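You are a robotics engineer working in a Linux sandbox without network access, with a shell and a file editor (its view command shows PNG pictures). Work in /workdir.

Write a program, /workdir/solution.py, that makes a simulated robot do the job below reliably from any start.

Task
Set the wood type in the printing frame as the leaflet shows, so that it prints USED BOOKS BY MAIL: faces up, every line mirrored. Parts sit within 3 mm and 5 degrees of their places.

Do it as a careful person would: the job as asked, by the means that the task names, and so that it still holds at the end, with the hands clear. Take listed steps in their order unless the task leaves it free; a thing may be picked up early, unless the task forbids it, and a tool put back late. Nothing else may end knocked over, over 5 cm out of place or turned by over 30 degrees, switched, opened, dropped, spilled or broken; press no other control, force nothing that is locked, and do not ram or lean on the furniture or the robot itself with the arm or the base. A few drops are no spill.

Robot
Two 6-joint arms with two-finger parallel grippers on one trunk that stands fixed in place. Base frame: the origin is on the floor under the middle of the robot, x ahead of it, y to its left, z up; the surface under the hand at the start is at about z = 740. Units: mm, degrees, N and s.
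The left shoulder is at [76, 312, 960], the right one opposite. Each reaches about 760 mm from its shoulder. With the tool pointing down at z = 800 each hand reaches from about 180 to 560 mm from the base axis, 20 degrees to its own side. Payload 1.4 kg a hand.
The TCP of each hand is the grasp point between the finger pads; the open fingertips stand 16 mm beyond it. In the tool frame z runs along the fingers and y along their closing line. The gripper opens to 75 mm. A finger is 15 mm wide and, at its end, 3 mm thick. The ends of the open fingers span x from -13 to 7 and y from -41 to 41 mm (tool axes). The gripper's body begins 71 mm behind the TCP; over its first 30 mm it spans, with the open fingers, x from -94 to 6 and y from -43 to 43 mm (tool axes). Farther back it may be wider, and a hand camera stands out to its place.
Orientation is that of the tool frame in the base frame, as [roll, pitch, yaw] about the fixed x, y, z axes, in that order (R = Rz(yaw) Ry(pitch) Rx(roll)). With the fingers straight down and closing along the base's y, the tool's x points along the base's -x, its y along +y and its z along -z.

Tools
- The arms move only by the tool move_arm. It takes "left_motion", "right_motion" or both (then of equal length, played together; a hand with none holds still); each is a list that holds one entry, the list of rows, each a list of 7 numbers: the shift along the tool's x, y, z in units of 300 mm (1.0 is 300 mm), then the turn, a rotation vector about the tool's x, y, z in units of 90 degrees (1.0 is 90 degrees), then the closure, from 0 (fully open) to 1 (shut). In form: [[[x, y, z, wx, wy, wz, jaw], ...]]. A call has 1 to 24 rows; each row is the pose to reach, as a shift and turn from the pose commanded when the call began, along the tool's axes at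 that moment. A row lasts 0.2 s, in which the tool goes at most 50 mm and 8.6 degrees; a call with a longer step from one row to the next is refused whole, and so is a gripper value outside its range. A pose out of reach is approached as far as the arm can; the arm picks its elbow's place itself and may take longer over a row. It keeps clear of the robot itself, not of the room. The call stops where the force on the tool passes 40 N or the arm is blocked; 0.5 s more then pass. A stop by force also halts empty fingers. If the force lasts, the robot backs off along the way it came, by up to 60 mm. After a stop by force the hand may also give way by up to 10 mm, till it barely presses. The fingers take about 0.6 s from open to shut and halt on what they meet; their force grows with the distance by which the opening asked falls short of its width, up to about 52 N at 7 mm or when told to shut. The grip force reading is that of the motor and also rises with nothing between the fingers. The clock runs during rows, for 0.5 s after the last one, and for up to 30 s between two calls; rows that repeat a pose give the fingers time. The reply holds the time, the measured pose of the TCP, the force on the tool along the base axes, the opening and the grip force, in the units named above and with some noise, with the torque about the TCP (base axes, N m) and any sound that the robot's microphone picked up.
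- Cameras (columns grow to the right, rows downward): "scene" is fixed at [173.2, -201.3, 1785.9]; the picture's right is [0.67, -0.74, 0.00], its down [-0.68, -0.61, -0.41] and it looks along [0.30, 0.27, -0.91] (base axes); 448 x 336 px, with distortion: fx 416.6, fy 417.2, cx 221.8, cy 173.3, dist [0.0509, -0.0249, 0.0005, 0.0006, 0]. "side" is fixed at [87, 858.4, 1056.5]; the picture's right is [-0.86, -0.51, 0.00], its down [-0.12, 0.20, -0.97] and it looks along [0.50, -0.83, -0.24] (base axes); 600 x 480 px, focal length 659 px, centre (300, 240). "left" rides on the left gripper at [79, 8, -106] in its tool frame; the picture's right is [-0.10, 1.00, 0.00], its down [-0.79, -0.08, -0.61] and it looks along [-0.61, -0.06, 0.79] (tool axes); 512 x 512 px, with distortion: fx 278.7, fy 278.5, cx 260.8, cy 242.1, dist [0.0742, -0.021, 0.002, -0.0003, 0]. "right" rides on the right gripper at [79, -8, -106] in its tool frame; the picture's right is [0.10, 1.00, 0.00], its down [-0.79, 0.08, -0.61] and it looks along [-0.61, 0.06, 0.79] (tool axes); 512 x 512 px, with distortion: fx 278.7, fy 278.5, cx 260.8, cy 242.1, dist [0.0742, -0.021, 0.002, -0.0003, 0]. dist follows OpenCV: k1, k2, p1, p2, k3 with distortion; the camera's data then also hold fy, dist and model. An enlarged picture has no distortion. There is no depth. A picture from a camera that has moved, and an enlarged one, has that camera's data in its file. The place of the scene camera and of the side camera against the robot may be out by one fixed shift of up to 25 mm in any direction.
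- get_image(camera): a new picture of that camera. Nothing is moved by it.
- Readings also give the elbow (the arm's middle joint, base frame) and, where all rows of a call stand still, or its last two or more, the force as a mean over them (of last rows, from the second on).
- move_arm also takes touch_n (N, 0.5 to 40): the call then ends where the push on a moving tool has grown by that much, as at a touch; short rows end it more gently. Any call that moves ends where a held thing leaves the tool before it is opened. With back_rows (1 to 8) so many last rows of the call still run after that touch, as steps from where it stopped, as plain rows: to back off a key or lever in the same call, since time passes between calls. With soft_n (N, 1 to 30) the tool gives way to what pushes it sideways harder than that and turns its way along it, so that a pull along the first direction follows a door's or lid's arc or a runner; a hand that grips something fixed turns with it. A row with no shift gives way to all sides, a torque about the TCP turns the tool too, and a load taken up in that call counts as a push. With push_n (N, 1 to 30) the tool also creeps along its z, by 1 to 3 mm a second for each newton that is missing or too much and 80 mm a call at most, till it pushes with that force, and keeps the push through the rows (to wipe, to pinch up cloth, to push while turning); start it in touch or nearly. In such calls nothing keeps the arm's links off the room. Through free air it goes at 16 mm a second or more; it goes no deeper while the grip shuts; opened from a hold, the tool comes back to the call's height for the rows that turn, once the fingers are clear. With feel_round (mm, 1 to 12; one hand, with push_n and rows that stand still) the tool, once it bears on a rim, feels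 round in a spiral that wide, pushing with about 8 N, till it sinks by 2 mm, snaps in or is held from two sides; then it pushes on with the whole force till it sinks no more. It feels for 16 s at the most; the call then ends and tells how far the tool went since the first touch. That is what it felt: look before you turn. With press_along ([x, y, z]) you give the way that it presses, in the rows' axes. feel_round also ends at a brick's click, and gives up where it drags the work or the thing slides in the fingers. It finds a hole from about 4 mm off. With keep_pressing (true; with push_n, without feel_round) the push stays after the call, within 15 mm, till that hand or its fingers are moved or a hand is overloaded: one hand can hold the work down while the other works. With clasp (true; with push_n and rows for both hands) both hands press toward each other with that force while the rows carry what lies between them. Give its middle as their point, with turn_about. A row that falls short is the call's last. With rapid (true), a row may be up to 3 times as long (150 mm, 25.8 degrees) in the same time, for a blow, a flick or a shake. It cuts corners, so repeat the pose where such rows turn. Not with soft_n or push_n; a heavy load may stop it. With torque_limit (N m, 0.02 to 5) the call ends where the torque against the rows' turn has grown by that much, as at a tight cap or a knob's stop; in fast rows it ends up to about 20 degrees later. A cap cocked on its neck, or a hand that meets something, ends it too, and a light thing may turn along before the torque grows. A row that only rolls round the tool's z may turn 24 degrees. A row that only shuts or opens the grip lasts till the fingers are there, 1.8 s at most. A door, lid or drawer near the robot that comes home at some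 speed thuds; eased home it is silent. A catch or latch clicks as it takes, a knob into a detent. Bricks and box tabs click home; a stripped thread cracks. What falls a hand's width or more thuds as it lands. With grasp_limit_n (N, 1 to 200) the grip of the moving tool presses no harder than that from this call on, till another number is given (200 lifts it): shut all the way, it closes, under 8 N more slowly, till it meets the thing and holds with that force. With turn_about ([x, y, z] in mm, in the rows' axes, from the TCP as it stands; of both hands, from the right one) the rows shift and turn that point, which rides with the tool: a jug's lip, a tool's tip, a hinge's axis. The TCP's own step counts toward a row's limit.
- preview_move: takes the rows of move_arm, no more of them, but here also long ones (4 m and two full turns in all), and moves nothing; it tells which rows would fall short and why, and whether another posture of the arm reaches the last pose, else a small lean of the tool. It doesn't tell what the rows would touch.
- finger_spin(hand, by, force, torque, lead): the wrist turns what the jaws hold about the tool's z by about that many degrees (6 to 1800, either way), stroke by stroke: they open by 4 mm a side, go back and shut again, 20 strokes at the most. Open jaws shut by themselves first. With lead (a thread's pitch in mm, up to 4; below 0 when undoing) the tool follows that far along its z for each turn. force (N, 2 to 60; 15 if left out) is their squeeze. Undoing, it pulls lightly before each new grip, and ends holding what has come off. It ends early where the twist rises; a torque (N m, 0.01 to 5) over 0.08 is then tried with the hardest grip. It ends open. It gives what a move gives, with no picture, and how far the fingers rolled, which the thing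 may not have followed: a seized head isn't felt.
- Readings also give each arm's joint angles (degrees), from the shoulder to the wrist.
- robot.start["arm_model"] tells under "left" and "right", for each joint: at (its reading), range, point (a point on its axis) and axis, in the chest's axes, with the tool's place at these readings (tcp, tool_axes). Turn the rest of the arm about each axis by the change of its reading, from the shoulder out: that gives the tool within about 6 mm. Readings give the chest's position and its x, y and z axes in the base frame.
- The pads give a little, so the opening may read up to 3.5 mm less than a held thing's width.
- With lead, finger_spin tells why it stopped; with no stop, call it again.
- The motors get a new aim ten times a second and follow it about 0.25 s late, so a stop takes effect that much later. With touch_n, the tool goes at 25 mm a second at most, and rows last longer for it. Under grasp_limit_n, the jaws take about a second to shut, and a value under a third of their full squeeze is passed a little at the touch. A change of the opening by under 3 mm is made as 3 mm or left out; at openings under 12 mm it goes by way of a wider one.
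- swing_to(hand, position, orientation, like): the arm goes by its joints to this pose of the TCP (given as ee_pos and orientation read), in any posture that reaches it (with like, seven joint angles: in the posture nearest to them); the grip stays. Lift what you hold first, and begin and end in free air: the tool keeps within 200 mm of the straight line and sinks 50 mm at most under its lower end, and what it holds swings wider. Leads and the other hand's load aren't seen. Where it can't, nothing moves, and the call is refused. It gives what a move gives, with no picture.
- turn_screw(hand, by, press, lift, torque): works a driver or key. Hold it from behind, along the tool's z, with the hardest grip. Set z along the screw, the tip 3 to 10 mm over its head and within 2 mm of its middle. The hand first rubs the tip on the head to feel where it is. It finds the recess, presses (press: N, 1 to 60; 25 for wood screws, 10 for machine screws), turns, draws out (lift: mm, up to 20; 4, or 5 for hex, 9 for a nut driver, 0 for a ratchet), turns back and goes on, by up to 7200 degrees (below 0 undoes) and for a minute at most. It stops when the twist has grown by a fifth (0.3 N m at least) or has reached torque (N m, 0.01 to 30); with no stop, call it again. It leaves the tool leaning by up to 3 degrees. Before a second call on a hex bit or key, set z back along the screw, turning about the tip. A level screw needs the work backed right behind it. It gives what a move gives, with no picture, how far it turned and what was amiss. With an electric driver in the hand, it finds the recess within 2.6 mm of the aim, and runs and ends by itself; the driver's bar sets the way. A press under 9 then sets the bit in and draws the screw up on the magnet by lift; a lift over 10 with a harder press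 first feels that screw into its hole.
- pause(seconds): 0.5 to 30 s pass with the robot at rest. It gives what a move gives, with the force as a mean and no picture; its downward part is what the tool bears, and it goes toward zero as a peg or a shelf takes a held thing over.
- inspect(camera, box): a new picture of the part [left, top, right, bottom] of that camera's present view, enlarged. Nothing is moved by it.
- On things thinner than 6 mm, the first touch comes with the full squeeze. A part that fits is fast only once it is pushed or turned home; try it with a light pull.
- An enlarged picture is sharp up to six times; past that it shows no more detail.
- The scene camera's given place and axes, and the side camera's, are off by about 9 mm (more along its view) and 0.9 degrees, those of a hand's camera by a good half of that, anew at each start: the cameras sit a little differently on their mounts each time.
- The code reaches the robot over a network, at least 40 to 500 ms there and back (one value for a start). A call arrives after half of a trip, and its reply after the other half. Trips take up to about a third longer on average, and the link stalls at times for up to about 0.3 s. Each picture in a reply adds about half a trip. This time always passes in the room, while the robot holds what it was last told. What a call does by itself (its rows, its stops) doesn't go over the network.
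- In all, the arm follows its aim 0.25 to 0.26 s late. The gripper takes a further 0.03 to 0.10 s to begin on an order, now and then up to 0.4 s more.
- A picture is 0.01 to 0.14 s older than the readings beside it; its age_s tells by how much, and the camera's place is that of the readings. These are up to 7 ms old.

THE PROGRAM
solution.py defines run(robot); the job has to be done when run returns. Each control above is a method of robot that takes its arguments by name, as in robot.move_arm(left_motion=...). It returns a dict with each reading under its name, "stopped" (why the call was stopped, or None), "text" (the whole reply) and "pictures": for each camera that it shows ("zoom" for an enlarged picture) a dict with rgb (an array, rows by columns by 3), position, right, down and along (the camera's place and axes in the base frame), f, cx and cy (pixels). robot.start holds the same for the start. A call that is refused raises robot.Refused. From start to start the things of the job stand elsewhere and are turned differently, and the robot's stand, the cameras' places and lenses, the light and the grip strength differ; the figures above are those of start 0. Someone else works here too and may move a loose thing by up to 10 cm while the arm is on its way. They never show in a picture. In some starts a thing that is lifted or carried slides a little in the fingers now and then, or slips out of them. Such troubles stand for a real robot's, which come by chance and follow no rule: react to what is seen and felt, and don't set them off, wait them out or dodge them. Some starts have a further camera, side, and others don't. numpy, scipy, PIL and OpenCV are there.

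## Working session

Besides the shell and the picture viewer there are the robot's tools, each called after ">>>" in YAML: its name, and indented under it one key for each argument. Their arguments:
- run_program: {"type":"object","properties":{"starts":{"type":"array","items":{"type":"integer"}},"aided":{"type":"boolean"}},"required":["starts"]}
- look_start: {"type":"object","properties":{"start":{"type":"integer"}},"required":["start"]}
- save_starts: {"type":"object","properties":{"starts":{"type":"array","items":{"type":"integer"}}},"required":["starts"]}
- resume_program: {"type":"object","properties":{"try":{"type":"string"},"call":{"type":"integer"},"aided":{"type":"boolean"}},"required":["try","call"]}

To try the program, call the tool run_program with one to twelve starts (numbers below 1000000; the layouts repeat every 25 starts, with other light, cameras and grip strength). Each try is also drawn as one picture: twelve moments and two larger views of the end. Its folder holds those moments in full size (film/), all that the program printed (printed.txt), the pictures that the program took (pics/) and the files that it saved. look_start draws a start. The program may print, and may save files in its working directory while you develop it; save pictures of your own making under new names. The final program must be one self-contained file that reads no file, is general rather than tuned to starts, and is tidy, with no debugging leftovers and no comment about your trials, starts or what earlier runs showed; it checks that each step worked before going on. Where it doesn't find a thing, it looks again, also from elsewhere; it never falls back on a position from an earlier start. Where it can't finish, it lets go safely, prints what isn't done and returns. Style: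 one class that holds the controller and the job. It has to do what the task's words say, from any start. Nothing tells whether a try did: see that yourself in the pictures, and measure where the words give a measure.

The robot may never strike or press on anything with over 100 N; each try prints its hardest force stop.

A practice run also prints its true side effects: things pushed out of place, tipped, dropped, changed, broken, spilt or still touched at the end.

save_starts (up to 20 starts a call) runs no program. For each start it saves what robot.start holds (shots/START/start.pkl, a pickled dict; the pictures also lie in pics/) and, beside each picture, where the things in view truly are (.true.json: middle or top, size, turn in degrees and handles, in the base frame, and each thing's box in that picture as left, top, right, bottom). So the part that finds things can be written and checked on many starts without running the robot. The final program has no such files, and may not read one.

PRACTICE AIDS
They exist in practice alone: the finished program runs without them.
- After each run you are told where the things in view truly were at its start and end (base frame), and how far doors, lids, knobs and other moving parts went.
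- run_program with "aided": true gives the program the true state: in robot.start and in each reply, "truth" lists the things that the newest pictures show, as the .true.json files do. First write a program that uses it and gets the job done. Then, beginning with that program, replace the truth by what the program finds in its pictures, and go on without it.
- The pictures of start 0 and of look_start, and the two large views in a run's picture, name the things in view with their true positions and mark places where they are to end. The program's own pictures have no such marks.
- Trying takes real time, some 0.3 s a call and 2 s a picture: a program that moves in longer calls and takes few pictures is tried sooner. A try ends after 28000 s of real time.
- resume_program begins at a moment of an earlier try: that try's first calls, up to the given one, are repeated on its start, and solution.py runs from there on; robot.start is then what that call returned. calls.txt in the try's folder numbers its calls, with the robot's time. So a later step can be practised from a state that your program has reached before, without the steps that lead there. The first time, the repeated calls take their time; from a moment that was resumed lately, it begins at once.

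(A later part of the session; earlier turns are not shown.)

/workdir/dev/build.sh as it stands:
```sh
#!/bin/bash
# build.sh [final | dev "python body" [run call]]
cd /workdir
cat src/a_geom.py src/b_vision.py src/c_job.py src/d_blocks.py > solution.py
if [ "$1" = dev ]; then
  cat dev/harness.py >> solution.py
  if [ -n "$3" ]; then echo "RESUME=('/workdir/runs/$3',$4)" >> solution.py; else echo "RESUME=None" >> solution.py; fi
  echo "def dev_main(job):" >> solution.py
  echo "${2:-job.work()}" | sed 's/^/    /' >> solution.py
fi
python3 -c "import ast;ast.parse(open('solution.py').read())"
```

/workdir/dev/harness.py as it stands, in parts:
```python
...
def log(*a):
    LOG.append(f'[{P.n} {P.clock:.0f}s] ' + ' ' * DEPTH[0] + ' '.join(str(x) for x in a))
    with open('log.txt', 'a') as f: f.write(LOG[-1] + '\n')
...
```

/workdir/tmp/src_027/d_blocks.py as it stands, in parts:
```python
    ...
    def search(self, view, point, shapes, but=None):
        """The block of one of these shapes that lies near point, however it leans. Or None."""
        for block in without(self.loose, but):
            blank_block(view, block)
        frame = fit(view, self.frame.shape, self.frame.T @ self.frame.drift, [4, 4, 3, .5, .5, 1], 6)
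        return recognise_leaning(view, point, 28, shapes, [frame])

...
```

```bash
cd /workdir && grep -h -o -E 'put_down (left|right) <\[ *[0-9.]+ +-?[0-9.]+' runs/03[016]_*/log.txt | sed -E 's/.*<\[ *//' | awk '{print int($1+.5)}' | sort -n | uniq -c | tr '\n' ';'; echo; python3 - <<'E'
import re,glob
for run in sorted(glob.glob('/workdir/runs/02[678]_*')+glob.glob('/workdir/runs/03[016]_*')):
    try: L=open(run+'/log.txt').read().split('\n')
    except: continue
    for i,l in enumerate(L):
        if '!! advance' in l and ('no longer where it lay' in l or 'left the tool' in l or 'slipped' in l):
            p=[x for x in L[:i] if ' pick {' in x]
            if not p: continue
            p=p[-1]; name=re.search(r'shape=(.*?) T=',p)[1]
            q=[x for x in L[i:] if ' pick {shape='+name+' T' in x]
            g=lambda x:re.search(r'T=(<.*?>)',x)[1]
            print(run[-11:],'moved' if 'lay' in l else 'slip ',name,g(p),'->',g(q[0]) if q else None)
E
```

```text
     14 277;     38 324;    172 371;     12 418;     18 465;      3 512;
/026_start6 moved U <[439.6  21.5 747. ] y-60.8 t0.4> -> <[437.5  21.1 758.7] y-60.5 t0.4>
/026_start6 moved U <[437.5  21.1 758.7] y-60.5 t0.4> -> <[439.6  21.5 747. ] y-60.8 t0.4>
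/026_start6 moved U <[439.6  21.5 747. ] y-60.8 t0.4> -> <[437.2  39.5 776.2] y19.4 t89.7>
/026_start6 moved U <[437.2  39.5 776.2] y19.4 t89.7> -> <[435.7  20.9 769.5] y-61.4 t0.3>
/026_start6 moved U <[435.7  20.9 769.5] y-61.4 t0.3> -> None
027_start10 moved D <[513.1  -8.7 764.6] ty60.3 t0.9> -> <[502.2 -58.9 764.7] ty60.0 t0.8>
027_start10 slip  large O <[ 558.9 -236.6  747.3] y85.8 t0.7> -> None
027_start10 moved D <[ 580.9 -299.1  754.9] y36.7 t90.0> -> <[ 580.9 -299.1  754.8] y36.7 t90.0>
027_start10 moved D <[ 585.2 -300.2  754.5] y171.9 t91.5> -> <[ 580.9 -299.1  754.8] y36.7 t90.0>
027_start10 moved D <[ 598.7 -284.8  754.6] y-78.7 t90.2> -> <[ 581.  -299.2  754.5] y36.8 t90.1>
027_start10 moved D <[ 581.  -299.2  754.5] y36.8 t90.1> -> <[ 580.9 -299.1  754.8] y36.7 t90.0>
027_start10 moved D <[ 580.9 -299.1  754.8] y36.7 t90.0> -> <[ 581.  -299.2  754.6] y36.8 t90.1>
027_start10 moved D <[ 581.  -299.2  754.6] y36.8 t90.1> -> <[ 580.9 -299.1  754.9] y36.7 t90.0>
027_start10 moved D <[ 580.9 -299.1  754.9] y36.7 t90.0> -> <[ 580.9 -299.1  754.9] y36.7 t90.0>
027_start10 moved D <[ 580.9 -299.1  754.9] y36.7 t90.0> -> <[ 580.9 -299.1  754.9] y36.7 t90.0>
027_start10 moved D <[ 580.9 -299.1  754.9] y36.7 t90.0> -> <[ 580.9 -299.1  754.9] y36.7 t90.0>
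027_start10 moved D <[ 580.9 -299.1  754.9] y36.7 t90.0> -> <[ 581.  -299.1  754.6] y36.8 t90.0>
027_start10 moved D <[ 581.  -299.1  754.6] y36.8 t90.0> -> <[ 580.9 -299.1  754.9] y36.7 t90.0>
027_start10 moved D <[ 585.3 -300.6  754.4] y175.2 t89.1> -> <[ 580.9 -299.1  754.9] y36.7 t90.0>
027_start10 moved D <[ 600.1 -288.   747.3] y29.7 t87.8> -> <[ 580.9 -299.1  754.9] y36.7 t90.0>
027_start10 moved D <[ 580.9 -299.1  754.9] y36.7 t90.0> -> None
027_start11 moved E <[ 587.5 -261.3  753.2] y-84.0 t95.4> -> <[ 587.5 -260.1  751.1] y-9.8 t82.6>
027_start11 moved L <[350.3  23.5 766. ] y65.2 t106.5> -> <[323.3  30.4 762.6] y83.4 t76.8>
027_start11 moved L <[312.7  24.9 762.1] y-63.6 t70.9> -> <[334.4  38.1 765.5] y131.9 t78.5>
027_start11 moved L <[334.4  38.1 765.5] y131.9 t78.5> -> <[331.7  15.2 765.1] y-102.1 t96.4>
027_start11 moved L <[386.   49.2 756.4] y-127.3 t34.6> -> <[332.8  15.1 765.1] y81.8 t95.6>
027_start11 moved L <[353.6  28.1 772.2] y-76.8 t90.0> -> <[350.3  26.4 773.9] y63.9 t87.8>
027_start11 moved L <[350.3  26.4 773.9] y63.9 t87.8> -> <[315.8  26.8 765.3] y-23.3 t76.2>
027_start11 moved L <[305.9  24.  768.3] y156.6 t72.7> -> <[318.   27.6 762.5] y156.6 t76.2>
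027_start11 moved L <[313.5  27.3 769.4] y136.7 t79.7> -> <[332.8  15.4 766.3] y82.1 t96.1>
027_start11 moved L <[332.8  15.4 766.3] y82.1 t96.1> -> <[338.9  19.9 764. ] y108.5 t88.9>
027_start11 moved L <[320.   10.7 765.9] y122.6 t88.4> -> <[315.9  26.1 763.1] y-93.5 t76.6>
027_start11 moved L <[318.1  29.6 774.7] y-39.4 t89.1> -> <[333.4  15.  766.6] y84.8 t97.0>
027_start11 moved L <[306.8  23.7 763.3] y140.8 t77.7> -> <[338.1  19.3 764.2] y109.6 t86.3>
027_start11 moved L <[346.7  24.3 767.5] y-61.7 t95.1> -> <[308.9  22.2 763. ] y156.0 t77.8>
/027_start8 moved S <[344.3 -27.8 766.6] y-109.1 t96.2> -> None
/027_start9 slip  star <[465.9 141.9 740. ] y-90.1 t0.0> -> <[340.2  81.4 757.5] y-12.7 t31.5>
/027_start9 moved large S <[372.7 188.  758.1] y-80.9 t90.0> -> <[377.6 185.7 758.2] y90.6 t91.2>
028_start11 slip  large S <[375.4 290.2 739.9] y-31.3 t1.2> -> <[376.8 202.1 743.3] y-19.9 t0.4>
/028_start3 moved U <[536.4 398.5 745.5] y-8.4 t1.0> -> <[588.7 364.8 743.6] y-4.9 t1.2>
/028_start3 slip  large O <[553.7 300.4 745.7] y-93.8 t1.2> -> <[557.  299.2 746.6] y-84.0 t0.5>
/028_start9 slip  M <[371.1 281.7 740. ] y0.2 t0.0> -> <[463.5 171.6 743.2] y-96.2 t0.6>
030_start53 slip  Y <[325.1 -93.6 740.1] y-179.9 t0.0> -> <[325.7 -93.  744.4] y173.3 t1.3>
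030_start58 moved star <[634.3 270.4 747.3] y91.0 t0.7> -> <[547.  306.3 745.2] y91.5 t0.7>
030_start59 slip  large O <[ 558.8 -185.3  744.7] y-94.2 t0.3> -> <[ 558.4 -173.9  746.5] y52.1 t0.3>
030_start60 slip  L <[327.4 239.4 740. ] y-29.5 t0.0> -> <[321.  238.4 742.8] y-29.7 t0.9>
030_start60 slip  L <[321.  238.4 742.8] y-29.7 t0.9> -> <[328.8 228.7 742.9] y-30.3 t0.6>
031_start76 moved blank <[ 557.6 -211.1  743.6] y90.8 t0.8> -> <[ 474.  -198.9  745.5] y90.2 t0.2>
031_start81 slip  star <[370.3 282.9 740. ] y0.1 t0.0> -> <[406.6 206.3 745.7] y12.5 t0.8>
031_start84 moved star <[ 636.7 -186.5  745.1] y-88.7 t0.3> -> <[ 611.7 -203.4  744.1] y-90.4 t0.2>
031_start86 moved U <[560.1 318.9 740.9] y-91.7 t1.5> -> <[553.  395.2 740.4] y-91.3 t1.6>
36_start125 slip  large B <[475.9 389.8 744.7] y-86.6 t0.7> -> <[480.3 382.4 745.2] y-83.2 t0.6>
36_start127 moved S <[477.6 197.8 746.1] y-91.0 t0.6> -> <[505.  184.5 745.8] y-88.1 t0.7>
36_start129 moved large O <[ 558.5 -237.4  744. ] y85.3 t0.7> -> <[560.2 197.3 744.4] y85.1 t1.1>
36_start129 slip  large B <[482.7 341.5 740.5] y-87.0 t0.7> -> <[466.6 188.6 743.2] y-143.1 t1.1>
36_start130 slip  large K <[ 466.7 -375.   745.8] y-89.1 t0.6> -> <[ 481.5 -295.1  745. ] y-90.5 t0.6>
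36_start132 slip  large O <[ 554.5 -229.8  745.9] y-96.3 t0.5> -> <[557.6 199.2 746.4] y-94.4 t1.7>
36_start132 slip  large B <[477.3 342.5 745.6] y-86.6 t0.7> -> <[473.3 340.8 745.3] y-75.4 t0.5>
36_start135 moved large K <[ 480.1 -380.6  743.6] y-85.7 t0.8> -> <[ 506.4 -297.2  743.1] y-102.3 t0.7>
36_start136 moved D <[ 459.5 -260.3  742.9] y-92.5 t0.4> -> <[ 528.8 -250.   743.2] y-92.2 t0.3>
```

```bash
cd /workdir && cp -r src tmp/src_040 && dev/build.sh dev 'stress(job, p=.12, minutes=70)'
```

```text
(no output)
```

>>> run_program:
  starts: [150,151,153,155,157,160,161]

```text
start 150: the program ran to its end; ended at 1876 s after 1001 calls; force stops 0; side effects: none; picture: runs/040_start150/film.png
truly, at the start (base frame, mm): printing frame middle [530.0, 22.0, 749.0], turned 3.0 degrees; star block middle [635.0, 320.0, 756.0], turned -89.0 degrees; letter u block middle [555.0, 320.0, 756.0], turned -91.0 degrees; letter s block middle [475.0, 248.0, 756.0], turned -90.0 degrees; letter e block middle [555.0, 392.0, 756.0], turned -88.0 degrees; letter d block middle [475.0, -260.0, 756.0], turned -88.0 degrees; star block middle [635.0, -188.0, 756.0], turned -89.0 degrees; large letter b block middle [475.0, 392.0, 756.0], turned -87.0 degrees; large letter o block middle [555.0, -188.0, 756.0], turned -94.0 degrees; large letter o block middle [555.0, 248.0, 756.0], turned -95.0 degrees; large letter k block middle [475.0, -332.0, 756.0], turned -86.0 degrees; large letter s block middle [635.0, 392.0, 756.0], turned -89.0 degrees; letter b block middle [475.0, 320.0, 756.0], turned -87.0 degrees; letter y block middle [475.0, -188.0, 756.0], turned -92.0 degrees; blank block middle [528.0, -275.0, 754.0], turned 13.0 degrees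; letter m block middle [635.0, 248.0, 756.0], turned -93.0 degrees
truly, at the end (base frame, mm): printing frame middle [518.0, 22.0, 749.0], turned 2.0 degrees; star block middle [450.0, 78.0, 758.0], turned -178.0 degrees; letter u block middle [552.0, 81.0, 758.0], turned 2.0 degrees; letter s block middle [526.0, 80.0, 758.0], turned 2.0 degrees; letter e block middle [503.0, 80.0, 758.0], turned 2.0 degrees; letter d block middle [479.0, 79.0, 758.0], turned 2.0 degrees; star block middle [582.0, 82.0, 758.0], turned 2.0 degrees; large letter b block middle [585.0, 24.0, 758.0], turned 2.0 degrees; large letter o block middle [551.0, 22.0, 758.0], turned -178.0 degrees; large letter o block middle [515.0, 21.0, 758.0], turned -178.0 degrees; large letter k block middle [481.0, 21.0, 758.0], turned 2.0 degrees; large letter s block middle [450.0, 20.0, 758.0], turned 2.0 degrees; letter b block middle [589.0, -35.0, 758.0], turned 2.0 degrees; letter y block middle [563.0, -35.0, 758.0], turned 2.0 degrees; blank block middle [543.0, -36.0, 756.0], turned 2.0 degrees; letter m block middle [518.0, -37.0, 758.0], turned 2.0 degrees
Taking stock again: dropped star.
Taking stock again: the L block cannot be brought over its slot.
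Taking stock again: dropped L.
The type is set, and the frame stands 12 mm from where it stood.
set 18 real 1376 s; calls 1001 ; mishaps 8

start 151: the program ran to its end; ended at 2197 s after 1120 calls; force stops 0; side effects: none; picture: runs/040_start151/film.png
truly, at the start (base frame, mm): printing frame middle [520.0, 99.0, 749.0], turned 114.0 degrees; star block middle [635.0, 370.0, 756.0], turned -89.0 degrees; letter u block middle [536.0, 348.0, 756.0], turned 88.0 degrees; letter s block middle [475.0, 298.0, 756.0], turned -90.0 degrees; letter e block middle [555.0, 442.0, 756.0], turned -88.0 degrees; letter d block middle [475.0, -210.0, 756.0], turned -89.0 degrees; star block middle [635.0, -138.0, 756.0], turned -89.0 degrees; large letter b block middle [475.0, 442.0, 756.0], turned -87.0 degrees; large letter o block middle [555.0, -138.0, 756.0], turned -94.0 degrees; large letter o block middle [555.0, 298.0, 756.0], turned -95.0 degrees; large letter k block middle [475.0, -282.0, 756.0], turned -86.0 degrees; large letter s block middle [635.0, 442.0, 756.0], turned -89.0 degrees; letter b block middle [475.0, 370.0, 756.0], turned -87.0 degrees; letter y block middle [475.0, -138.0, 756.0], turned -92.0 degrees; blank block middle [555.0, -210.0, 754.0], turned -89.0 degrees; letter m block middle [635.0, 298.0, 756.0], turned -93.0 degrees
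truly, at the end (base frame, mm): printing frame middle [510.0, 98.0, 749.0], turned 114.0 degrees; star block middle [482.0, 15.0, 758.0], turned -66.0 degrees; letter u block middle [441.0, 108.0, 758.0], turned 114.0 degrees; letter s block middle [452.0, 84.0, 758.0], turned 114.0 degrees; letter e block middle [461.0, 64.0, 758.0], turned 114.0 degrees; letter d block middle [471.0, 42.0, 758.0], turned 114.0 degrees; star block middle [429.0, 135.0, 758.0], turned -66.0 degrees; large letter b block middle [483.0, 159.0, 758.0], turned 114.0 degrees; large letter o block middle [497.0, 128.0, 758.0], turned -66.0 degrees; large letter o block middle [511.0, 96.0, 758.0], turned -66.0 degrees; large letter k block middle [525.0, 64.0, 758.0], turned 114.0 degrees; large letter s block middle [537.0, 36.0, 758.0], turned 114.0 degrees; letter b block middle [535.0, 186.0, 758.0], turned 114.0 degrees; letter y block middle [546.0, 162.0, 758.0], turned 114.0 degrees; blank block middle [554.0, 144.0, 756.0], turned -66.0 degrees; letter m block middle [564.0, 121.0, 758.0], turned 114.0 degrees
Taking stock again: dropped large K.
Taking stock again: the left arm stopped: stopped in row 11 (left hand): the held thing left the tool; the commanded pose is now the measured one.
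Taking stock again: dropped large O.
Taking stock again: dropped large B.
Taking stock again: dropped large B.
Taking stock again: dropped L.
The type is set, and the frame stands 10 mm from where it stood.
set 18 real 1647 s; calls 1120 ; mishaps 13

start 153: the program ran to its end; ended at 3243 s after 1809 calls; force stops 0; side effects: none; picture: runs/040_start153/film.png
truly, at the start (base frame, mm): printing frame middle [518.0, 66.0, 749.0], turned 64.0 degrees; star block middle [631.0, 371.0, 756.0], turned -88.0 degrees; letter u block middle [535.0, 397.0, 756.0], turned -9.0 degrees; letter s block middle [472.0, 297.0, 756.0], turned -90.0 degrees; letter e block middle [550.0, 442.0, 756.0], turned -87.0 degrees; letter d block middle [475.0, -210.0, 756.0], turned -89.0 degrees; star block middle [635.0, -138.0, 756.0], turned -89.0 degrees; large letter b block middle [470.0, 441.0, 756.0], turned -86.0 degrees; large letter o block middle [555.0, -138.0, 756.0], turned -94.0 degrees; large letter o block middle [552.0, 298.0, 756.0], turned -94.0 degrees; large letter k block middle [475.0, -282.0, 756.0], turned -86.0 degrees; large letter s block middle [630.0, 443.0, 756.0], turned -88.0 degrees; letter b block middle [471.0, 369.0, 756.0], turned -87.0 degrees; letter y block middle [475.0, -138.0, 756.0], turned -92.0 degrees; blank block middle [526.0, -217.0, 754.0], turned 136.0 degrees; letter m block middle [632.0, 299.0, 756.0], turned -92.0 degrees
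truly, at the end (base frame, mm): printing frame middle [503.0, 65.0, 749.0], turned 61.0 degrees; star block middle [419.0, 34.0, 758.0], turned -119.0 degrees; letter u block middle [468.0, 124.0, 758.0], turned 62.0 degrees; letter s block middle [455.0, 101.0, 758.0], turned 61.0 degrees; letter e block middle [444.0, 81.0, 758.0], turned 61.0 degrees; letter d block middle [433.0, 60.0, 758.0], turned 61.0 degrees; star block middle [482.0, 150.0, 758.0], turned -119.0 degrees; large letter b block middle [535.0, 123.0, 758.0], turned 62.0 degrees; large letter o block middle [518.0, 93.0, 758.0], turned -118.0 degrees; large letter o block middle [501.0, 62.0, 758.0], turned -119.0 degrees; large letter k block middle [485.0, 32.0, 758.0], turned 62.0 degrees; large letter s block middle [470.0, 5.0, 758.0], turned 61.0 degrees; letter b block middle [587.0, 97.0, 758.0], turned 61.0 degrees; letter y block middle [575.0, 75.0, 758.0], turned 61.0 degrees; blank block middle [565.0, 57.0, 756.0], turned 61.0 degrees; letter m block middle [553.0, 35.0, 758.0], turned 61.0 degrees
Taking stock again: dropped star.
Taking stock again: something is under the right hand.
Taking stock again: something is under the right hand.
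Taking stock again: something is under the right hand.
Taking stock again: something is under the right hand.
Taking stock again: something is under the right hand.
Taking stock again: something is under the right hand.
Taking stock again: something is under the right hand.
Taking stock again: something is under the right hand.
Taking stock again: something is under the right hand.
Taking stock again: dropped E.
Taking stock again: dropped large K.
Taking stock again: dropped large O.
Taking stock again: dropped L.
Taking stock again: the left arm stopped: stopped in row 3 (left hand): the arm was blocked; the commanded pose is now the measured one.
The type is set, and the frame stands 15 mm from where it stood.
set 18 real 2147 s; calls 1809 ; mishaps 30

start 155: the program ran to its end; ended at 1788 s after 899 calls; force stops 0; side effects: none; picture: runs/040_start155/film.png
truly, at the start (base frame, mm): printing frame middle [525.0, 8.0, 749.0], turned -152.0 degrees; star block middle [635.0, 270.0, 756.0], turned -89.0 degrees; letter u block middle [530.0, 288.0, 756.0], turned 93.0 degrees; letter s block middle [475.0, 198.0, 756.0], turned -90.0 degrees; letter e block middle [555.0, 342.0, 756.0], turned -88.0 degrees; letter d block middle [468.0, -302.0, 756.0], turned -91.0 degrees; star block middle [632.0, -238.0, 756.0], turned -91.0 degrees; large letter b block middle [475.0, 342.0, 756.0], turned -87.0 degrees; large letter o block middle [552.0, -234.0, 756.0], turned -97.0 degrees; large letter o block middle [555.0, 198.0, 756.0], turned -95.0 degrees; large letter k block middle [465.0, -374.0, 756.0], turned -89.0 degrees; large letter s block middle [635.0, 342.0, 756.0], turned -89.0 degrees; letter b block middle [475.0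, 270.0, 756.0], turned -87.0 degrees; letter y block middle [472.0, -231.0, 756.0], turned -94.0 degrees; blank block middle [548.0, -306.0, 754.0], turned -92.0 degrees; letter m block middle [635.0, 198.0, 756.0], turned -93.0 degrees
truly, at the end (base frame, mm): printing frame middle [523.0, 8.0, 749.0], turned -154.0 degrees; star block middle [489.0, -74.0, 758.0], turned -154.0 degrees; letter u block middle [516.0, -61.0, 758.0], turned -154.0 degrees; letter s block middle [539.0, -49.0, 758.0], turned -154.0 degrees; letter e block middle [559.0, -39.0, 758.0], turned -154.0 degrees; letter d block middle [581.0, -29.0, 758.0], turned -154.0 degrees; star block middle [607.0, -16.0, 758.0], turned -154.0 degrees; large letter b block middle [463.0, -21.0, 758.0], turned -154.0 degrees; large letter o block middle [493.0, -7.0, 758.0], turned -154.0 degrees; large letter o block middle [526.0, 9.0, 758.0], turned -154.0 degrees; large letter k block middle [556.0, 24.0, 758.0], turned -154.0 degrees; large letter s block middle [584.0, 38.0, 758.0], turned -154.0 degrees; letter b block middle [434.0, 29.0, 758.0], turned -154.0 degrees; letter y block middle [457.0, 40.0, 758.0], turned -154.0 degrees; blank block middle [475.0, 49.0, 756.0], turned -154.0 degrees; letter m block middle [497.0, 60.0, 758.0], turned -154.0 degrees
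Taking stock again: dropped L.
Taking stock again: dropped I.
Taking stock again: the blank block cannot be brought over its slot.
Taking stock again: the blank block cannot be brought over its slot.
The type is set, and the frame stands 3 mm from where it stood.
set 18 real 1234 s; calls 899 ; mishaps 10

start 157: the program ran to its end; ended at 1580 s after 841 calls; force stops 0; side effects: none; picture: runs/040_start157/film.png
truly, at the start (base frame, mm): printing frame middle [521.0, 1.0, 749.0], turned -75.0 degrees; star block middle [635.0, 270.0, 756.0], turned -89.0 degrees; letter u block middle [543.0, 293.0, 756.0], turned -109.0 degrees; letter s block middle [475.0, 198.0, 756.0], turned -90.0 degrees; letter e block middle [555.0, 342.0, 756.0], turned -88.0 degrees; letter d block middle [468.0, -301.0, 756.0], turned -91.0 degrees; star block middle [631.0, -235.0, 756.0], turned -91.0 degrees; large letter b block middle [475.0, 342.0, 756.0], turned -87.0 degrees; large letter o block middle [551.0, -232.0, 756.0], turned -97.0 degrees; large letter o block middle [555.0, 198.0, 756.0], turned -95.0 degrees; large letter k block middle [466.0, -373.0, 756.0], turned -88.0 degrees; large letter s block middle [635.0, 342.0, 756.0], turned -89.0 degrees; letter b block middle [475.0, 270.0, 756.0], turned -87.0 degrees; letter y block middle [471.0, -229.0, 756.0], turned -94.0 degrees; blank block middle [554.0, -329.0, 754.0], turned 26.0 degrees; letter m block middle [635.0, 198.0, 756.0], turned -93.0 degrees
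truly, at the end (base frame, mm): printing frame middle [509.0, 4.0, 749.0], turned -73.0 degrees; star block middle [545.0, 85.0, 758.0], turned -73.0 degrees; letter u block middle [576.0, -12.0, 758.0], turned -73.0 degrees; letter s block middle [568.0, 13.0, 758.0], turned -73.0 degrees; letter e block middle [561.0, 34.0, 758.0], turned -73.0 degrees; letter d block middle [554.0, 57.0, 758.0], turned -73.0 degrees; star block middle [585.0, -41.0, 758.0], turned -73.0 degrees; large letter b block middle [529.0, -59.0, 758.0], turned -73.0 degrees; large letter o block middle [508.0, 7.0, 758.0], turned -73.0 degrees; large letter o block middle [519.0, -27.0, 758.0], turned -74.0 degrees; large letter k block middle [498.0, 40.0, 758.0], turned -73.0 degrees; large letter s block middle [489.0, 69.0, 758.0], turned -73.0 degrees; letter b block middle [473.0, -79.0, 758.0], turned -73.0 degrees; letter y block middle [466.0, -54.0, 758.0], turned -73.0 degrees; blank block middle [460.0, -35.0, 756.0], turned 107.0 degrees; letter m block middle [452.0, -11.0, 758.0], turned -73.0 degrees
Taking stock again: dropped star.
Taking stock again: dropped large B.
Taking stock again: dropped L.
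The type is set, and the frame stands 11 mm from where it stood.
set 18 real 1075 s; calls 841 ; mishaps 6

start 160: the program ran to its end; ended at 6026 s after 2390 calls; force stops 0; side effects: none; picture: runs/040_start160/film.png
truly, at the start (base frame, mm): printing frame middle [525.0, -19.0, 749.0], turned -112.0 degrees; star block middle [635.0, 270.0, 756.0], turned -89.0 degrees; letter u block middle [555.0, 270.0, 756.0], turned -91.0 degrees; letter s block middle [475.0, 198.0, 756.0], turned -90.0 degrees; letter e block middle [555.0, 342.0, 756.0], turned -88.0 degrees; letter d block middle [475.0, -310.0, 756.0], turned -89.0 degrees; star block middle [635.0, -238.0, 756.0], turned -89.0 degrees; large letter b block middle [475.0, 342.0, 756.0], turned -87.0 degrees; large letter o block middle [555.0, -238.0, 756.0], turned -94.0 degrees; large letter o block middle [555.0, 198.0, 756.0], turned -95.0 degrees; large letter k block middle [475.0, -382.0, 756.0], turned -86.0 degrees; large letter s block middle [635.0, 342.0, 756.0], turned -89.0 degrees; letter b block middle [475.0, 270.0, 756.0], turned -87.0 degrees; letter y block middle [475.0, -238.0, 756.0], turned -92.0 degrees; blank block middle [585.0, -291.0, 754.0], turned -134.0 degrees; letter m block middle [635.0, 198.0, 756.0], turned -93.0 degrees
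truly, at the end (base frame, mm): printing frame middle [377.0, -19.0, 749.0], turned -113.0 degrees; star block middle [457.0, 19.0, 758.0], turned -113.0 degrees; letter u block middle [416.0, -75.0, 758.0], turned -114.0 degrees; letter s block middle [427.0, -51.0, 758.0], turned -114.0 degrees; letter e block middle [436.0, -30.0, 758.0], turned -114.0 degrees; letter d block middle [446.0, -8.0, 758.0], turned -113.0 degrees; star block middle [404.0, -102.0, 758.0], turned -113.0 degrees; large letter b block middle [369.0, 229.0, 756.0], turned 48.0 degrees; large letter o block middle [364.0, -49.0, 758.0], turned -113.0 degrees; large letter o block middle [378.0, -16.0, 758.0], turned -113.0 degrees; large letter k block middle [391.0, 15.0, 758.0], turned -113.0 degrees; large letter s block middle [404.0, 44.0, 758.0], turned -113.0 degrees; letter b block middle [474.0, 264.0, 756.0], turned -97.0 degrees; letter y block middle [475.0, -238.0, 756.0], turned -92.0 degrees; blank block middle [585.0, -291.0, 754.0], turned -134.0 degrees; letter m block middle [635.0, 198.0, 756.0], turned -93.0 degrees
Taking stock again: the star block is no longer where it lay.
Taking stock again: dropped star.
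Taking stock again: dropped large O.
Taking stock again: the left arm stopped: stopped in row 8 (left hand): the held thing left the tool; the commanded pose is now the measured one.
Taking stock again: the large B block is no longer where it lay.
Taking stock again: the large B block is no longer where it lay.
Taking stock again: the large B block is not to be seen.
Taking stock again: the large B block is not to be seen.
Taking stock again: the large B block is not to be seen.
Taking stock again: the large B block is not to be seen.
time is up
set 10 real 4202 s; calls 2390 ; mishaps 20

start 161: the program ran to its end; ended at 1766 s after 948 calls; force stops 0; side effects: none; picture: runs/040_start161/film.png
truly, at the start (base frame, mm): printing frame middle [550.0, 23.0, 749.0], turned 31.0 degrees; star block middle [635.0, 320.0, 756.0], turned -89.0 degrees; letter u block middle [555.0, 320.0, 756.0], turned -91.0 degrees; letter s block middle [475.0, 248.0, 756.0], turned -90.0 degrees; letter e block middle [555.0, 392.0, 756.0], turned -88.0 degrees; letter d block middle [459.0, -261.0, 756.0], turned -92.0 degrees; star block middle [623.0, -199.0, 756.0], turned -92.0 degrees; large letter b block middle [475.0, 392.0, 756.0], turned -87.0 degrees; large letter o block middle [544.0, -194.0, 756.0], turned -98.0 degrees; large letter o block middle [555.0, 248.0, 756.0], turned -95.0 degrees; large letter k block middle [455.0, -333.0, 756.0], turned -90.0 degrees; large letter s block middle [635.0, 392.0, 756.0], turned -89.0 degrees; letter b block middle [475.0, 320.0, 756.0], turned -87.0 degrees; letter y block middle [464.0, -189.0, 756.0], turned -95.0 degrees; blank block middle [580.0, -259.0, 754.0], turned 173.0 degrees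; letter m block middle [635.0, 248.0, 756.0], turned -93.0 degrees
truly, at the end (base frame, mm): printing frame middle [545.0, 20.0, 749.0], turned 31.0 degrees; star block middle [458.0, 36.0, 758.0], turned -149.0 degrees; letter u block middle [545.0, 89.0, 758.0], turned 31.0 degrees; letter s block middle [523.0, 75.0, 758.0], turned 31.0 degrees; letter e block middle [504.0, 64.0, 758.0], turned 31.0 degrees; letter d block middle [483.0, 51.0, 758.0], turned 31.0 degrees; star block middle [571.0, 104.0, 758.0], turned -149.0 degrees; large letter b block middle [602.0, 54.0, 758.0], turned 31.0 degrees; large letter o block middle [573.0, 37.0, 758.0], turned -149.0 degrees; large letter o block middle [543.0, 19.0, 758.0], turned -149.0 degrees; large letter k block middle [512.0, 1.0, 758.0], turned 31.0 degrees; large letter s block middle [486.0, -14.0, 758.0], turned 31.0 degrees; letter b block middle [634.0, 4.0, 758.0], turned 31.0 degrees; letter y block middle [612.0, -8.0, 758.0], turned 31.0 degrees; blank block middle [594.0, -19.0, 756.0], turned -149.0 degrees; letter m block middle [573.0, -31.0, 758.0], turned 31.0 degrees
Taking stock again: dropped star.
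Taking stock again: dropped large S.
Taking stock again: dropped large O.
The type is set, and the frame stands 6 mm from where it stood.
set 18 real 1245 s; calls 948 ; mishaps 6
```

```bash
cd /workdir; grep -E '!! (advance|drive|draw)|DROP|\] +pick |put_down|leaning|identify.*large B|sight |scan scene|\] +examine' runs/040_start160/log.txt | grep -v CK | awk -F'[][ ]' '$2>700' | cut -c1-185 | head -60
```

```text
[706 1305s]    leaning [700, 702, 704, 706] [349.9  -0.6 766. ] [large B] -> None 11 s
[706 1305s]   examine [378.4 -83.1 766.8]
[717 1345s]    leaning [711, 713, 715, 717] [378.4 -83.1 766. ] [large B] -> None 10 s
[760 1424s]   examine [484.2 347.8 740. ]
[772 1452s]    leaning [765, 768, 770, 772] [484.2 347.8 766. ] [large B] -> {shape=large B T=<[472.2 359.4 769.7] ty64.5 t0.9> score=0.82 gain=1833.56} 12 s
[774 1472s]   scan scene [430.   0. 740.] 600 0.60 True
[775 1472s]  pick {shape=large B T=<[472.2 359.4 769.7] ty64.5 t0.9> score=0.82 gain=1833.56} {arm=left hold=<[-6.2  0.   6.4] y-90.0 t36.7> width=32.00 slack=8 cost=5.77 direct=False}
[777 1484s]   sight left {shape=large B T=<[472.2 359.4 769.7] ty64.5 t0.9> score=0.82 gain=1833.56}
[778 1484s]    !! sight RuntimeError('the large B block is no longer where it lay')
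[778 1484s]  !! advance RuntimeError('the large B block is no longer where it lay')
[791 1490s]   scan scene [430.   0. 740.] 600 0.78 False
[797 1490s]   examine [ 460.  -506.2  740. ]
[797 1490s]   examine [ 460.  -569.2  740. ]
[797 1490s]   examine [ 533.5 -506.2  740. ]
[797 1490s]   examine [ 533.5 -569.2  740. ]
[797 1490s]   examine [619.8 585.  740. ]
[797 1490s]   examine [409.8 -84.6 766.8]
[807 1524s]    leaning [801, 803, 805, 807] [409.8 -84.6 766. ] [large B] -> None 11 s
[807 1524s]   examine [393.3 -54.6 766.8]
[818 1564s]    leaning [812, 814, 816, 818] [393.3 -54.6 766. ] [large B] -> None 11 s
[818 1564s]   examine [ 394.8 -113.1  766.8]
[829 1605s]    leaning [823, 825, 827, 829] [ 394.8 -113.1  766. ] [large B] -> None 11 s
[873 1685s]   examine [485. 347. 740.]
[885 1714s]    leaning [878, 881, 883, 885] [485. 347. 766.] [large B] -> None 11 s
[885 1714s]   examine [ 509.8 -469.2  740. ]
[885 1714s]   examine [ 476.  -266.2  740. ]
[897 1755s]    leaning [891, 893, 895, 897] [ 476.  -266.2  766. ] [large B] -> None 7 s
[897 1755s]   examine [ 489.9 -490.9  740. ]
[897 1755s]   examine [ 489.9 -529.1  740. ]
[897 1755s]   examine [ 581.8 -317.2  740. ]
[908 1790s]    leaning [902, 904, 906, 908] [ 581.8 -317.2  766. ] [large B] -> None 7 s
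[908 1790s]   examine [ 534.1 -529.1  740. ]
[908 1790s]   examine [ 626. -324.  740.]
[920 1828s]    leaning [913, 915, 918, 920] [ 626. -324.  766.] [large B] -> None 7 s
[920 1828s]   examine [ 617.  -388.5  740. ]
[932 1866s]    leaning [925, 927, 930, 932] [ 617.  -388.5  766. ] [large B] -> None 9 s
[932 1866s]   examine [ 454.5 -236.2  740. ]
[943 1903s]    leaning [937, 939, 941, 943] [ 454.5 -236.2  766. ] [large B] -> None 7 s
[943 1903s]   examine [ 405.8 -471.   740. ]
[945 1918s]   scan scene [430.   0. 740.] 600 0.60 True
[952 1918s]   scan scene [430.   0. 740.] 600 0.78 False
[961 1918s]   examine [ 461.1 -505.1  740. ]
[961 1918s]   examine [ 461.1 -568.9  740. ]
[961 1918s]   examine [ 593.5 -291.8  740. ]
[971 1951s]    leaning [965, 967, 969, 971] [ 593.5 -291.8  766. ] [large B,blank] -> {shape=blank T=<[ 588.9 -295.6  762.6] ty46.7 t0.8> score=0.76 gain=721.45} 17 s
[971 1951s]   examine [ 533.9 -505.1  740. ]
[971 1951s]   examine [ 533.9 -568.9  740. ]
[971 1951s]   examine [619.8 585.  740. ]
[971 1951s]   examine [366.4  24.9 766.7]
[984 2002s]    leaning [977, 980, 982, 984] [366.4  24.9 766. ] [large B] -> None 9 s
[984 2002s]   examine [423.4 -48.6 766.7]
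[996 2044s]    leaning [990, 992, 994, 996] [423.4 -48.6 766. ] [large B] -> None 10 s
[996 2044s]   examine [379.9 -81.6 766.7]
[1007 2083s]    leaning [1001, 1003, 1005, 1007] [379.9 -81.6 766. ] [large B] -> None 10 s
[1051 2162s]   examine [483.5 347.  740. ]
[1063 2190s]    leaning [1056, 1059, 1061, 1063] [483.5 347.  766. ] [large B] -> None 10 s
[1063 2190s]   examine [ 511.2 -468.5  740. ]
[1063 2190s]   examine [ 476.  -266.2  740. ]
[1075 2230s]    leaning [1069, 1071, 1073, 1075] [ 476.  -266.2  766. ] [large B] -> None 7 s
[1075 2230s]   examine [ 491.  -490.9  740. ]
```

```bash
cd /workdir && grep -E '!! (advance|draw)|DROP|\] +pick |leaning' runs/040_start153/log.txt | grep -v CK | cut -c1-215 | head -36
```

```text
[113 217s]  pick {shape=star T=<[632.7 372.5 745.1] y91.7 t0.5> score=1.00} {arm=left hold=<[ 3.8  0.  22.8] ty-90.0 t28.4> width=32.00 slack=8 cost=3.52 direct=False}
[129 252s]  pick {shape=star T=<[369.7 235.7 740.1] y150.0 t0.0> score=1.00} {arm=left hold=<[-2. -0. 25.] ty-180.0 t0.0> width=36.00 slack=8 cost=0.00 direct=True}
[139 274s]   DROP star <[311.   24.4 790.2] y19.2 t9.0> in frame [-67.6  45.4  74.8]
[141 276s]  !! advance RuntimeError('dropped star')
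[179 317s]    leaning [173, 175, 177, 179] [310.8  38.8 766.1] [star] -> {shape=star T=<[315.3  34.3 767.5] y-119.8 t90.0> score=0.83 gain=981.04} 7 s
[181 331s]  pick {shape=star T=<[315.3  34.3 767.5] y60.2 t90.0> score=0.83 gain=981.04} {arm=right hold=<[ 4.5 -0.  23.4] y-90.0 t110.0> width=32.00 slack=8 cost=2.55 direct=False}
[186 345s]  !! advance RuntimeError('something is under the right hand')
[226 387s]    leaning [219, 222, 224, 226] [310.9  38.8 766.1] [star] -> {shape=star T=<[315.4  34.2 767.3] y-119.8 t90.0> score=0.84 gain=985.75} 7 s
[228 402s]  pick {shape=star T=<[315.4  34.2 767.3] y60.2 t90.0> score=0.84 gain=985.75} {arm=right hold=<[ 4.5 -0.  23.4] y-90.0 t110.0> width=32.00 slack=8 cost=3.55 direct=False}
[233 416s]  !! advance RuntimeError('something is under the right hand')
[273 458s]    leaning [266, 269, 271, 273] [324.3  65.8 766.1] [star] -> {shape=star T=<[314.9  34.4 767.3] y59.3 t90.2> score=0.79 gain=940.04} 7 s
[275 472s]  pick {shape=star T=<[314.9  34.4 767.3] y-120.7 t90.2> score=0.79 gain=940.04} {arm=right hold=<[ 4.5  0.  23.3] y90.0 t109.8> width=32.00 slack=8 cost=2.50 direct=False}
[280 486s]  !! advance RuntimeError('something is under the right hand')
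[320 528s]    leaning [313, 316, 318, 320] [292.8  14.8 766.1] [star] -> {shape=star T=<[315.6  33.9 767.3] y60.3 t89.9> score=0.86 gain=984.02} 6 s
[322 542s]  pick {shape=star T=<[315.6  33.9 767.3] y60.3 t89.9> score=0.86 gain=984.02} {arm=right hold=<[ 4.5 -0.  23.4] y-90.0 t110.1> width=32.00 slack=8 cost=4.54 direct=False}
[327 556s]  !! advance RuntimeError('something is under the right hand')
[367 598s]    leaning [360, 363, 365, 367] [324.3  11.8 766.1] [star] -> {shape=star T=<[315.9  33.6 768.2] y59.9 t89.9> score=0.84 gain=1033.84} 7 s
[369 612s]  pick {shape=star T=<[315.9  33.6 768.2] y59.9 t89.9> score=0.84 gain=1033.84} {arm=right hold=<[ 4.5 -0.  23.4] y-90.0 t110.1> width=32.00 slack=8 cost=5.53 direct=False}
[374 626s]  !! advance RuntimeError('something is under the right hand')
[414 668s]    leaning [407, 410, 412, 414] [292.8  62.8 766.1] [star] -> {shape=star T=<[315.   34.8 766.5] y-120.4 t90.1> score=0.88 gain=908.34} 6 s
[416 682s]  pick {shape=star T=<[315.   34.8 766.5] y-120.4 t90.1> score=0.88 gain=908.34} {arm=right hold=<[ 4.5  0.  23.4] y90.0 t109.9> width=32.00 slack=8 cost=3.50 direct=False}
[421 696s]  !! advance RuntimeError('something is under the right hand')
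[461 736s]    leaning [454, 457, 459, 461] [340.8  40.3 766.1] [star] -> None 6 s
[473 770s]    leaning [466, 469, 471, 473] [292.8  14.8 766.1] [star] -> {shape=star T=<[315.5  33.9 767.8] y60.1 t90.2> score=0.86 gain=967.28} 6 s
[475 784s]  pick {shape=star T=<[315.5  33.9 767.8] y-119.9 t90.2> score=0.86 gain=967.28} {arm=right hold=<[ 4.5  0.  23.4] y90.0 t109.8> width=32.00 slack=8 cost=4.55 direct=False}
[480 798s]  !! advance RuntimeError('something is under the right hand')
[520 839s]    leaning [513, 516, 518, 520] [324.4  65.8 766.1] [star] -> {shape=star T=<[314.9  34.5 767.6] y-120.8 t90.2> score=0.80 gain=922.05} 6 s
[522 853s]  pick {shape=star T=<[314.9  34.5 767.6] y-120.8 t90.2> score=0.80 gain=922.05} {arm=right hold=<[ 4.5 -0.  23.3] y90.0 t109.8> width=32.00 slack=8 cost=5.52 direct=False}
[527 866s]  !! advance RuntimeError('something is under the right hand')
[567 908s]    leaning [560, 563, 565, 567] [310.8  38.8 766.1] [star] -> {shape=star T=<[315.4  34.3 767.1] y59.8 t90.0> score=0.85 gain=992.64} 7 s
[569 923s]  pick {shape=star T=<[315.4  34.3 767.1] y59.8 t90.0> score=0.85 gain=992.64} {arm=right hold=<[ 4.5  0.  23.4] y-90.0 t110.0> width=32.00 slack=8 cost=6.51 direct=False}
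[574 937s]  !! advance RuntimeError('something is under the right hand')
[614 979s]    leaning [607, 610, 612, 614] [273.3  38.8 766.1] [star] -> None 7 s
[625 1012s]    leaning [619, 621, 623, 625] [324.3  11.8 766.1] [star] -> {shape=star T=<[315.9  33.9 767.5] y60.1 t89.9> score=0.86 gain=1016.92} 7 s
[627 1026s]  pick {shape=star T=<[315.9  33.9 767.5] y60.1 t89.9> score=0.86 gain=1016.92} {arm=left hold=<[-10.4   0.   22. ] y90.0 t100.1> width=32.00 slack=8 cost=1.29 direct=False}
[660 1080s]    leaning [646, 649, 654, 660] [220.   94.7 766.1] [star] -> {shape=star T=<[235.5  93.3 741.9] y90.7 t0.5> score=0.95 gain=909.37} 8 s
```

```bash
cd /workdir && ls src dev && wc -l src/*.py && awk 'length>120' src/*.py | wc -l && ls runs | tail -12
```

```text
dev:
base.py
bench.py
build.sh
dbg.py
e1.py
e2.py
e3.py
e4.py
e5.py
ed.py
edges.py
ends.py
ex.py
f.sh
gaps.py
harness.py
job.py
lib.py
mis.py
mkbench.py
multi.py
seatbench.py
seatrep.py
seatset.py
sheet.py
show.py
t1.py
t10.py
t11.py
t12.py
t13.py
t14.py
t15.py
t16.py
t17.py
t18.py
t19.py
t2.py
t20.py
t21.py
t22.py
t23.py
t24.py
t25.py
t26.py
t27.py
t28.py
t29.py
t3.py
t30.py
t31.py
t32.py
t33.py
t34.py
t35.py
t36.py
t37.py
t38.py
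t39.py
t4.py
t40.py
t41.py
t42.py
t43.py
t44.py
t45.py
t46.py
t5.py
t6.py
t7.py
t8.py
t9.py
t_blocks.py
t_frame.py
t_geom.py
t_glyph.py
t_glyph2.py
t_kin.py
t_stick.py
tl.py
vis.py

src:
a_geom.py
b_vision.py
c_job.py
d_blocks.py
  181 src/a_geom.py
  534 src/b_vision.py
  470 src/c_job.py
  650 src/d_blocks.py
 1835 total
0
036_start135
036_start136
037_start130
038_start130
039_start130
040_start150
040_start151
040_start153
040_start155
040_start157
040_start160
040_start161
```

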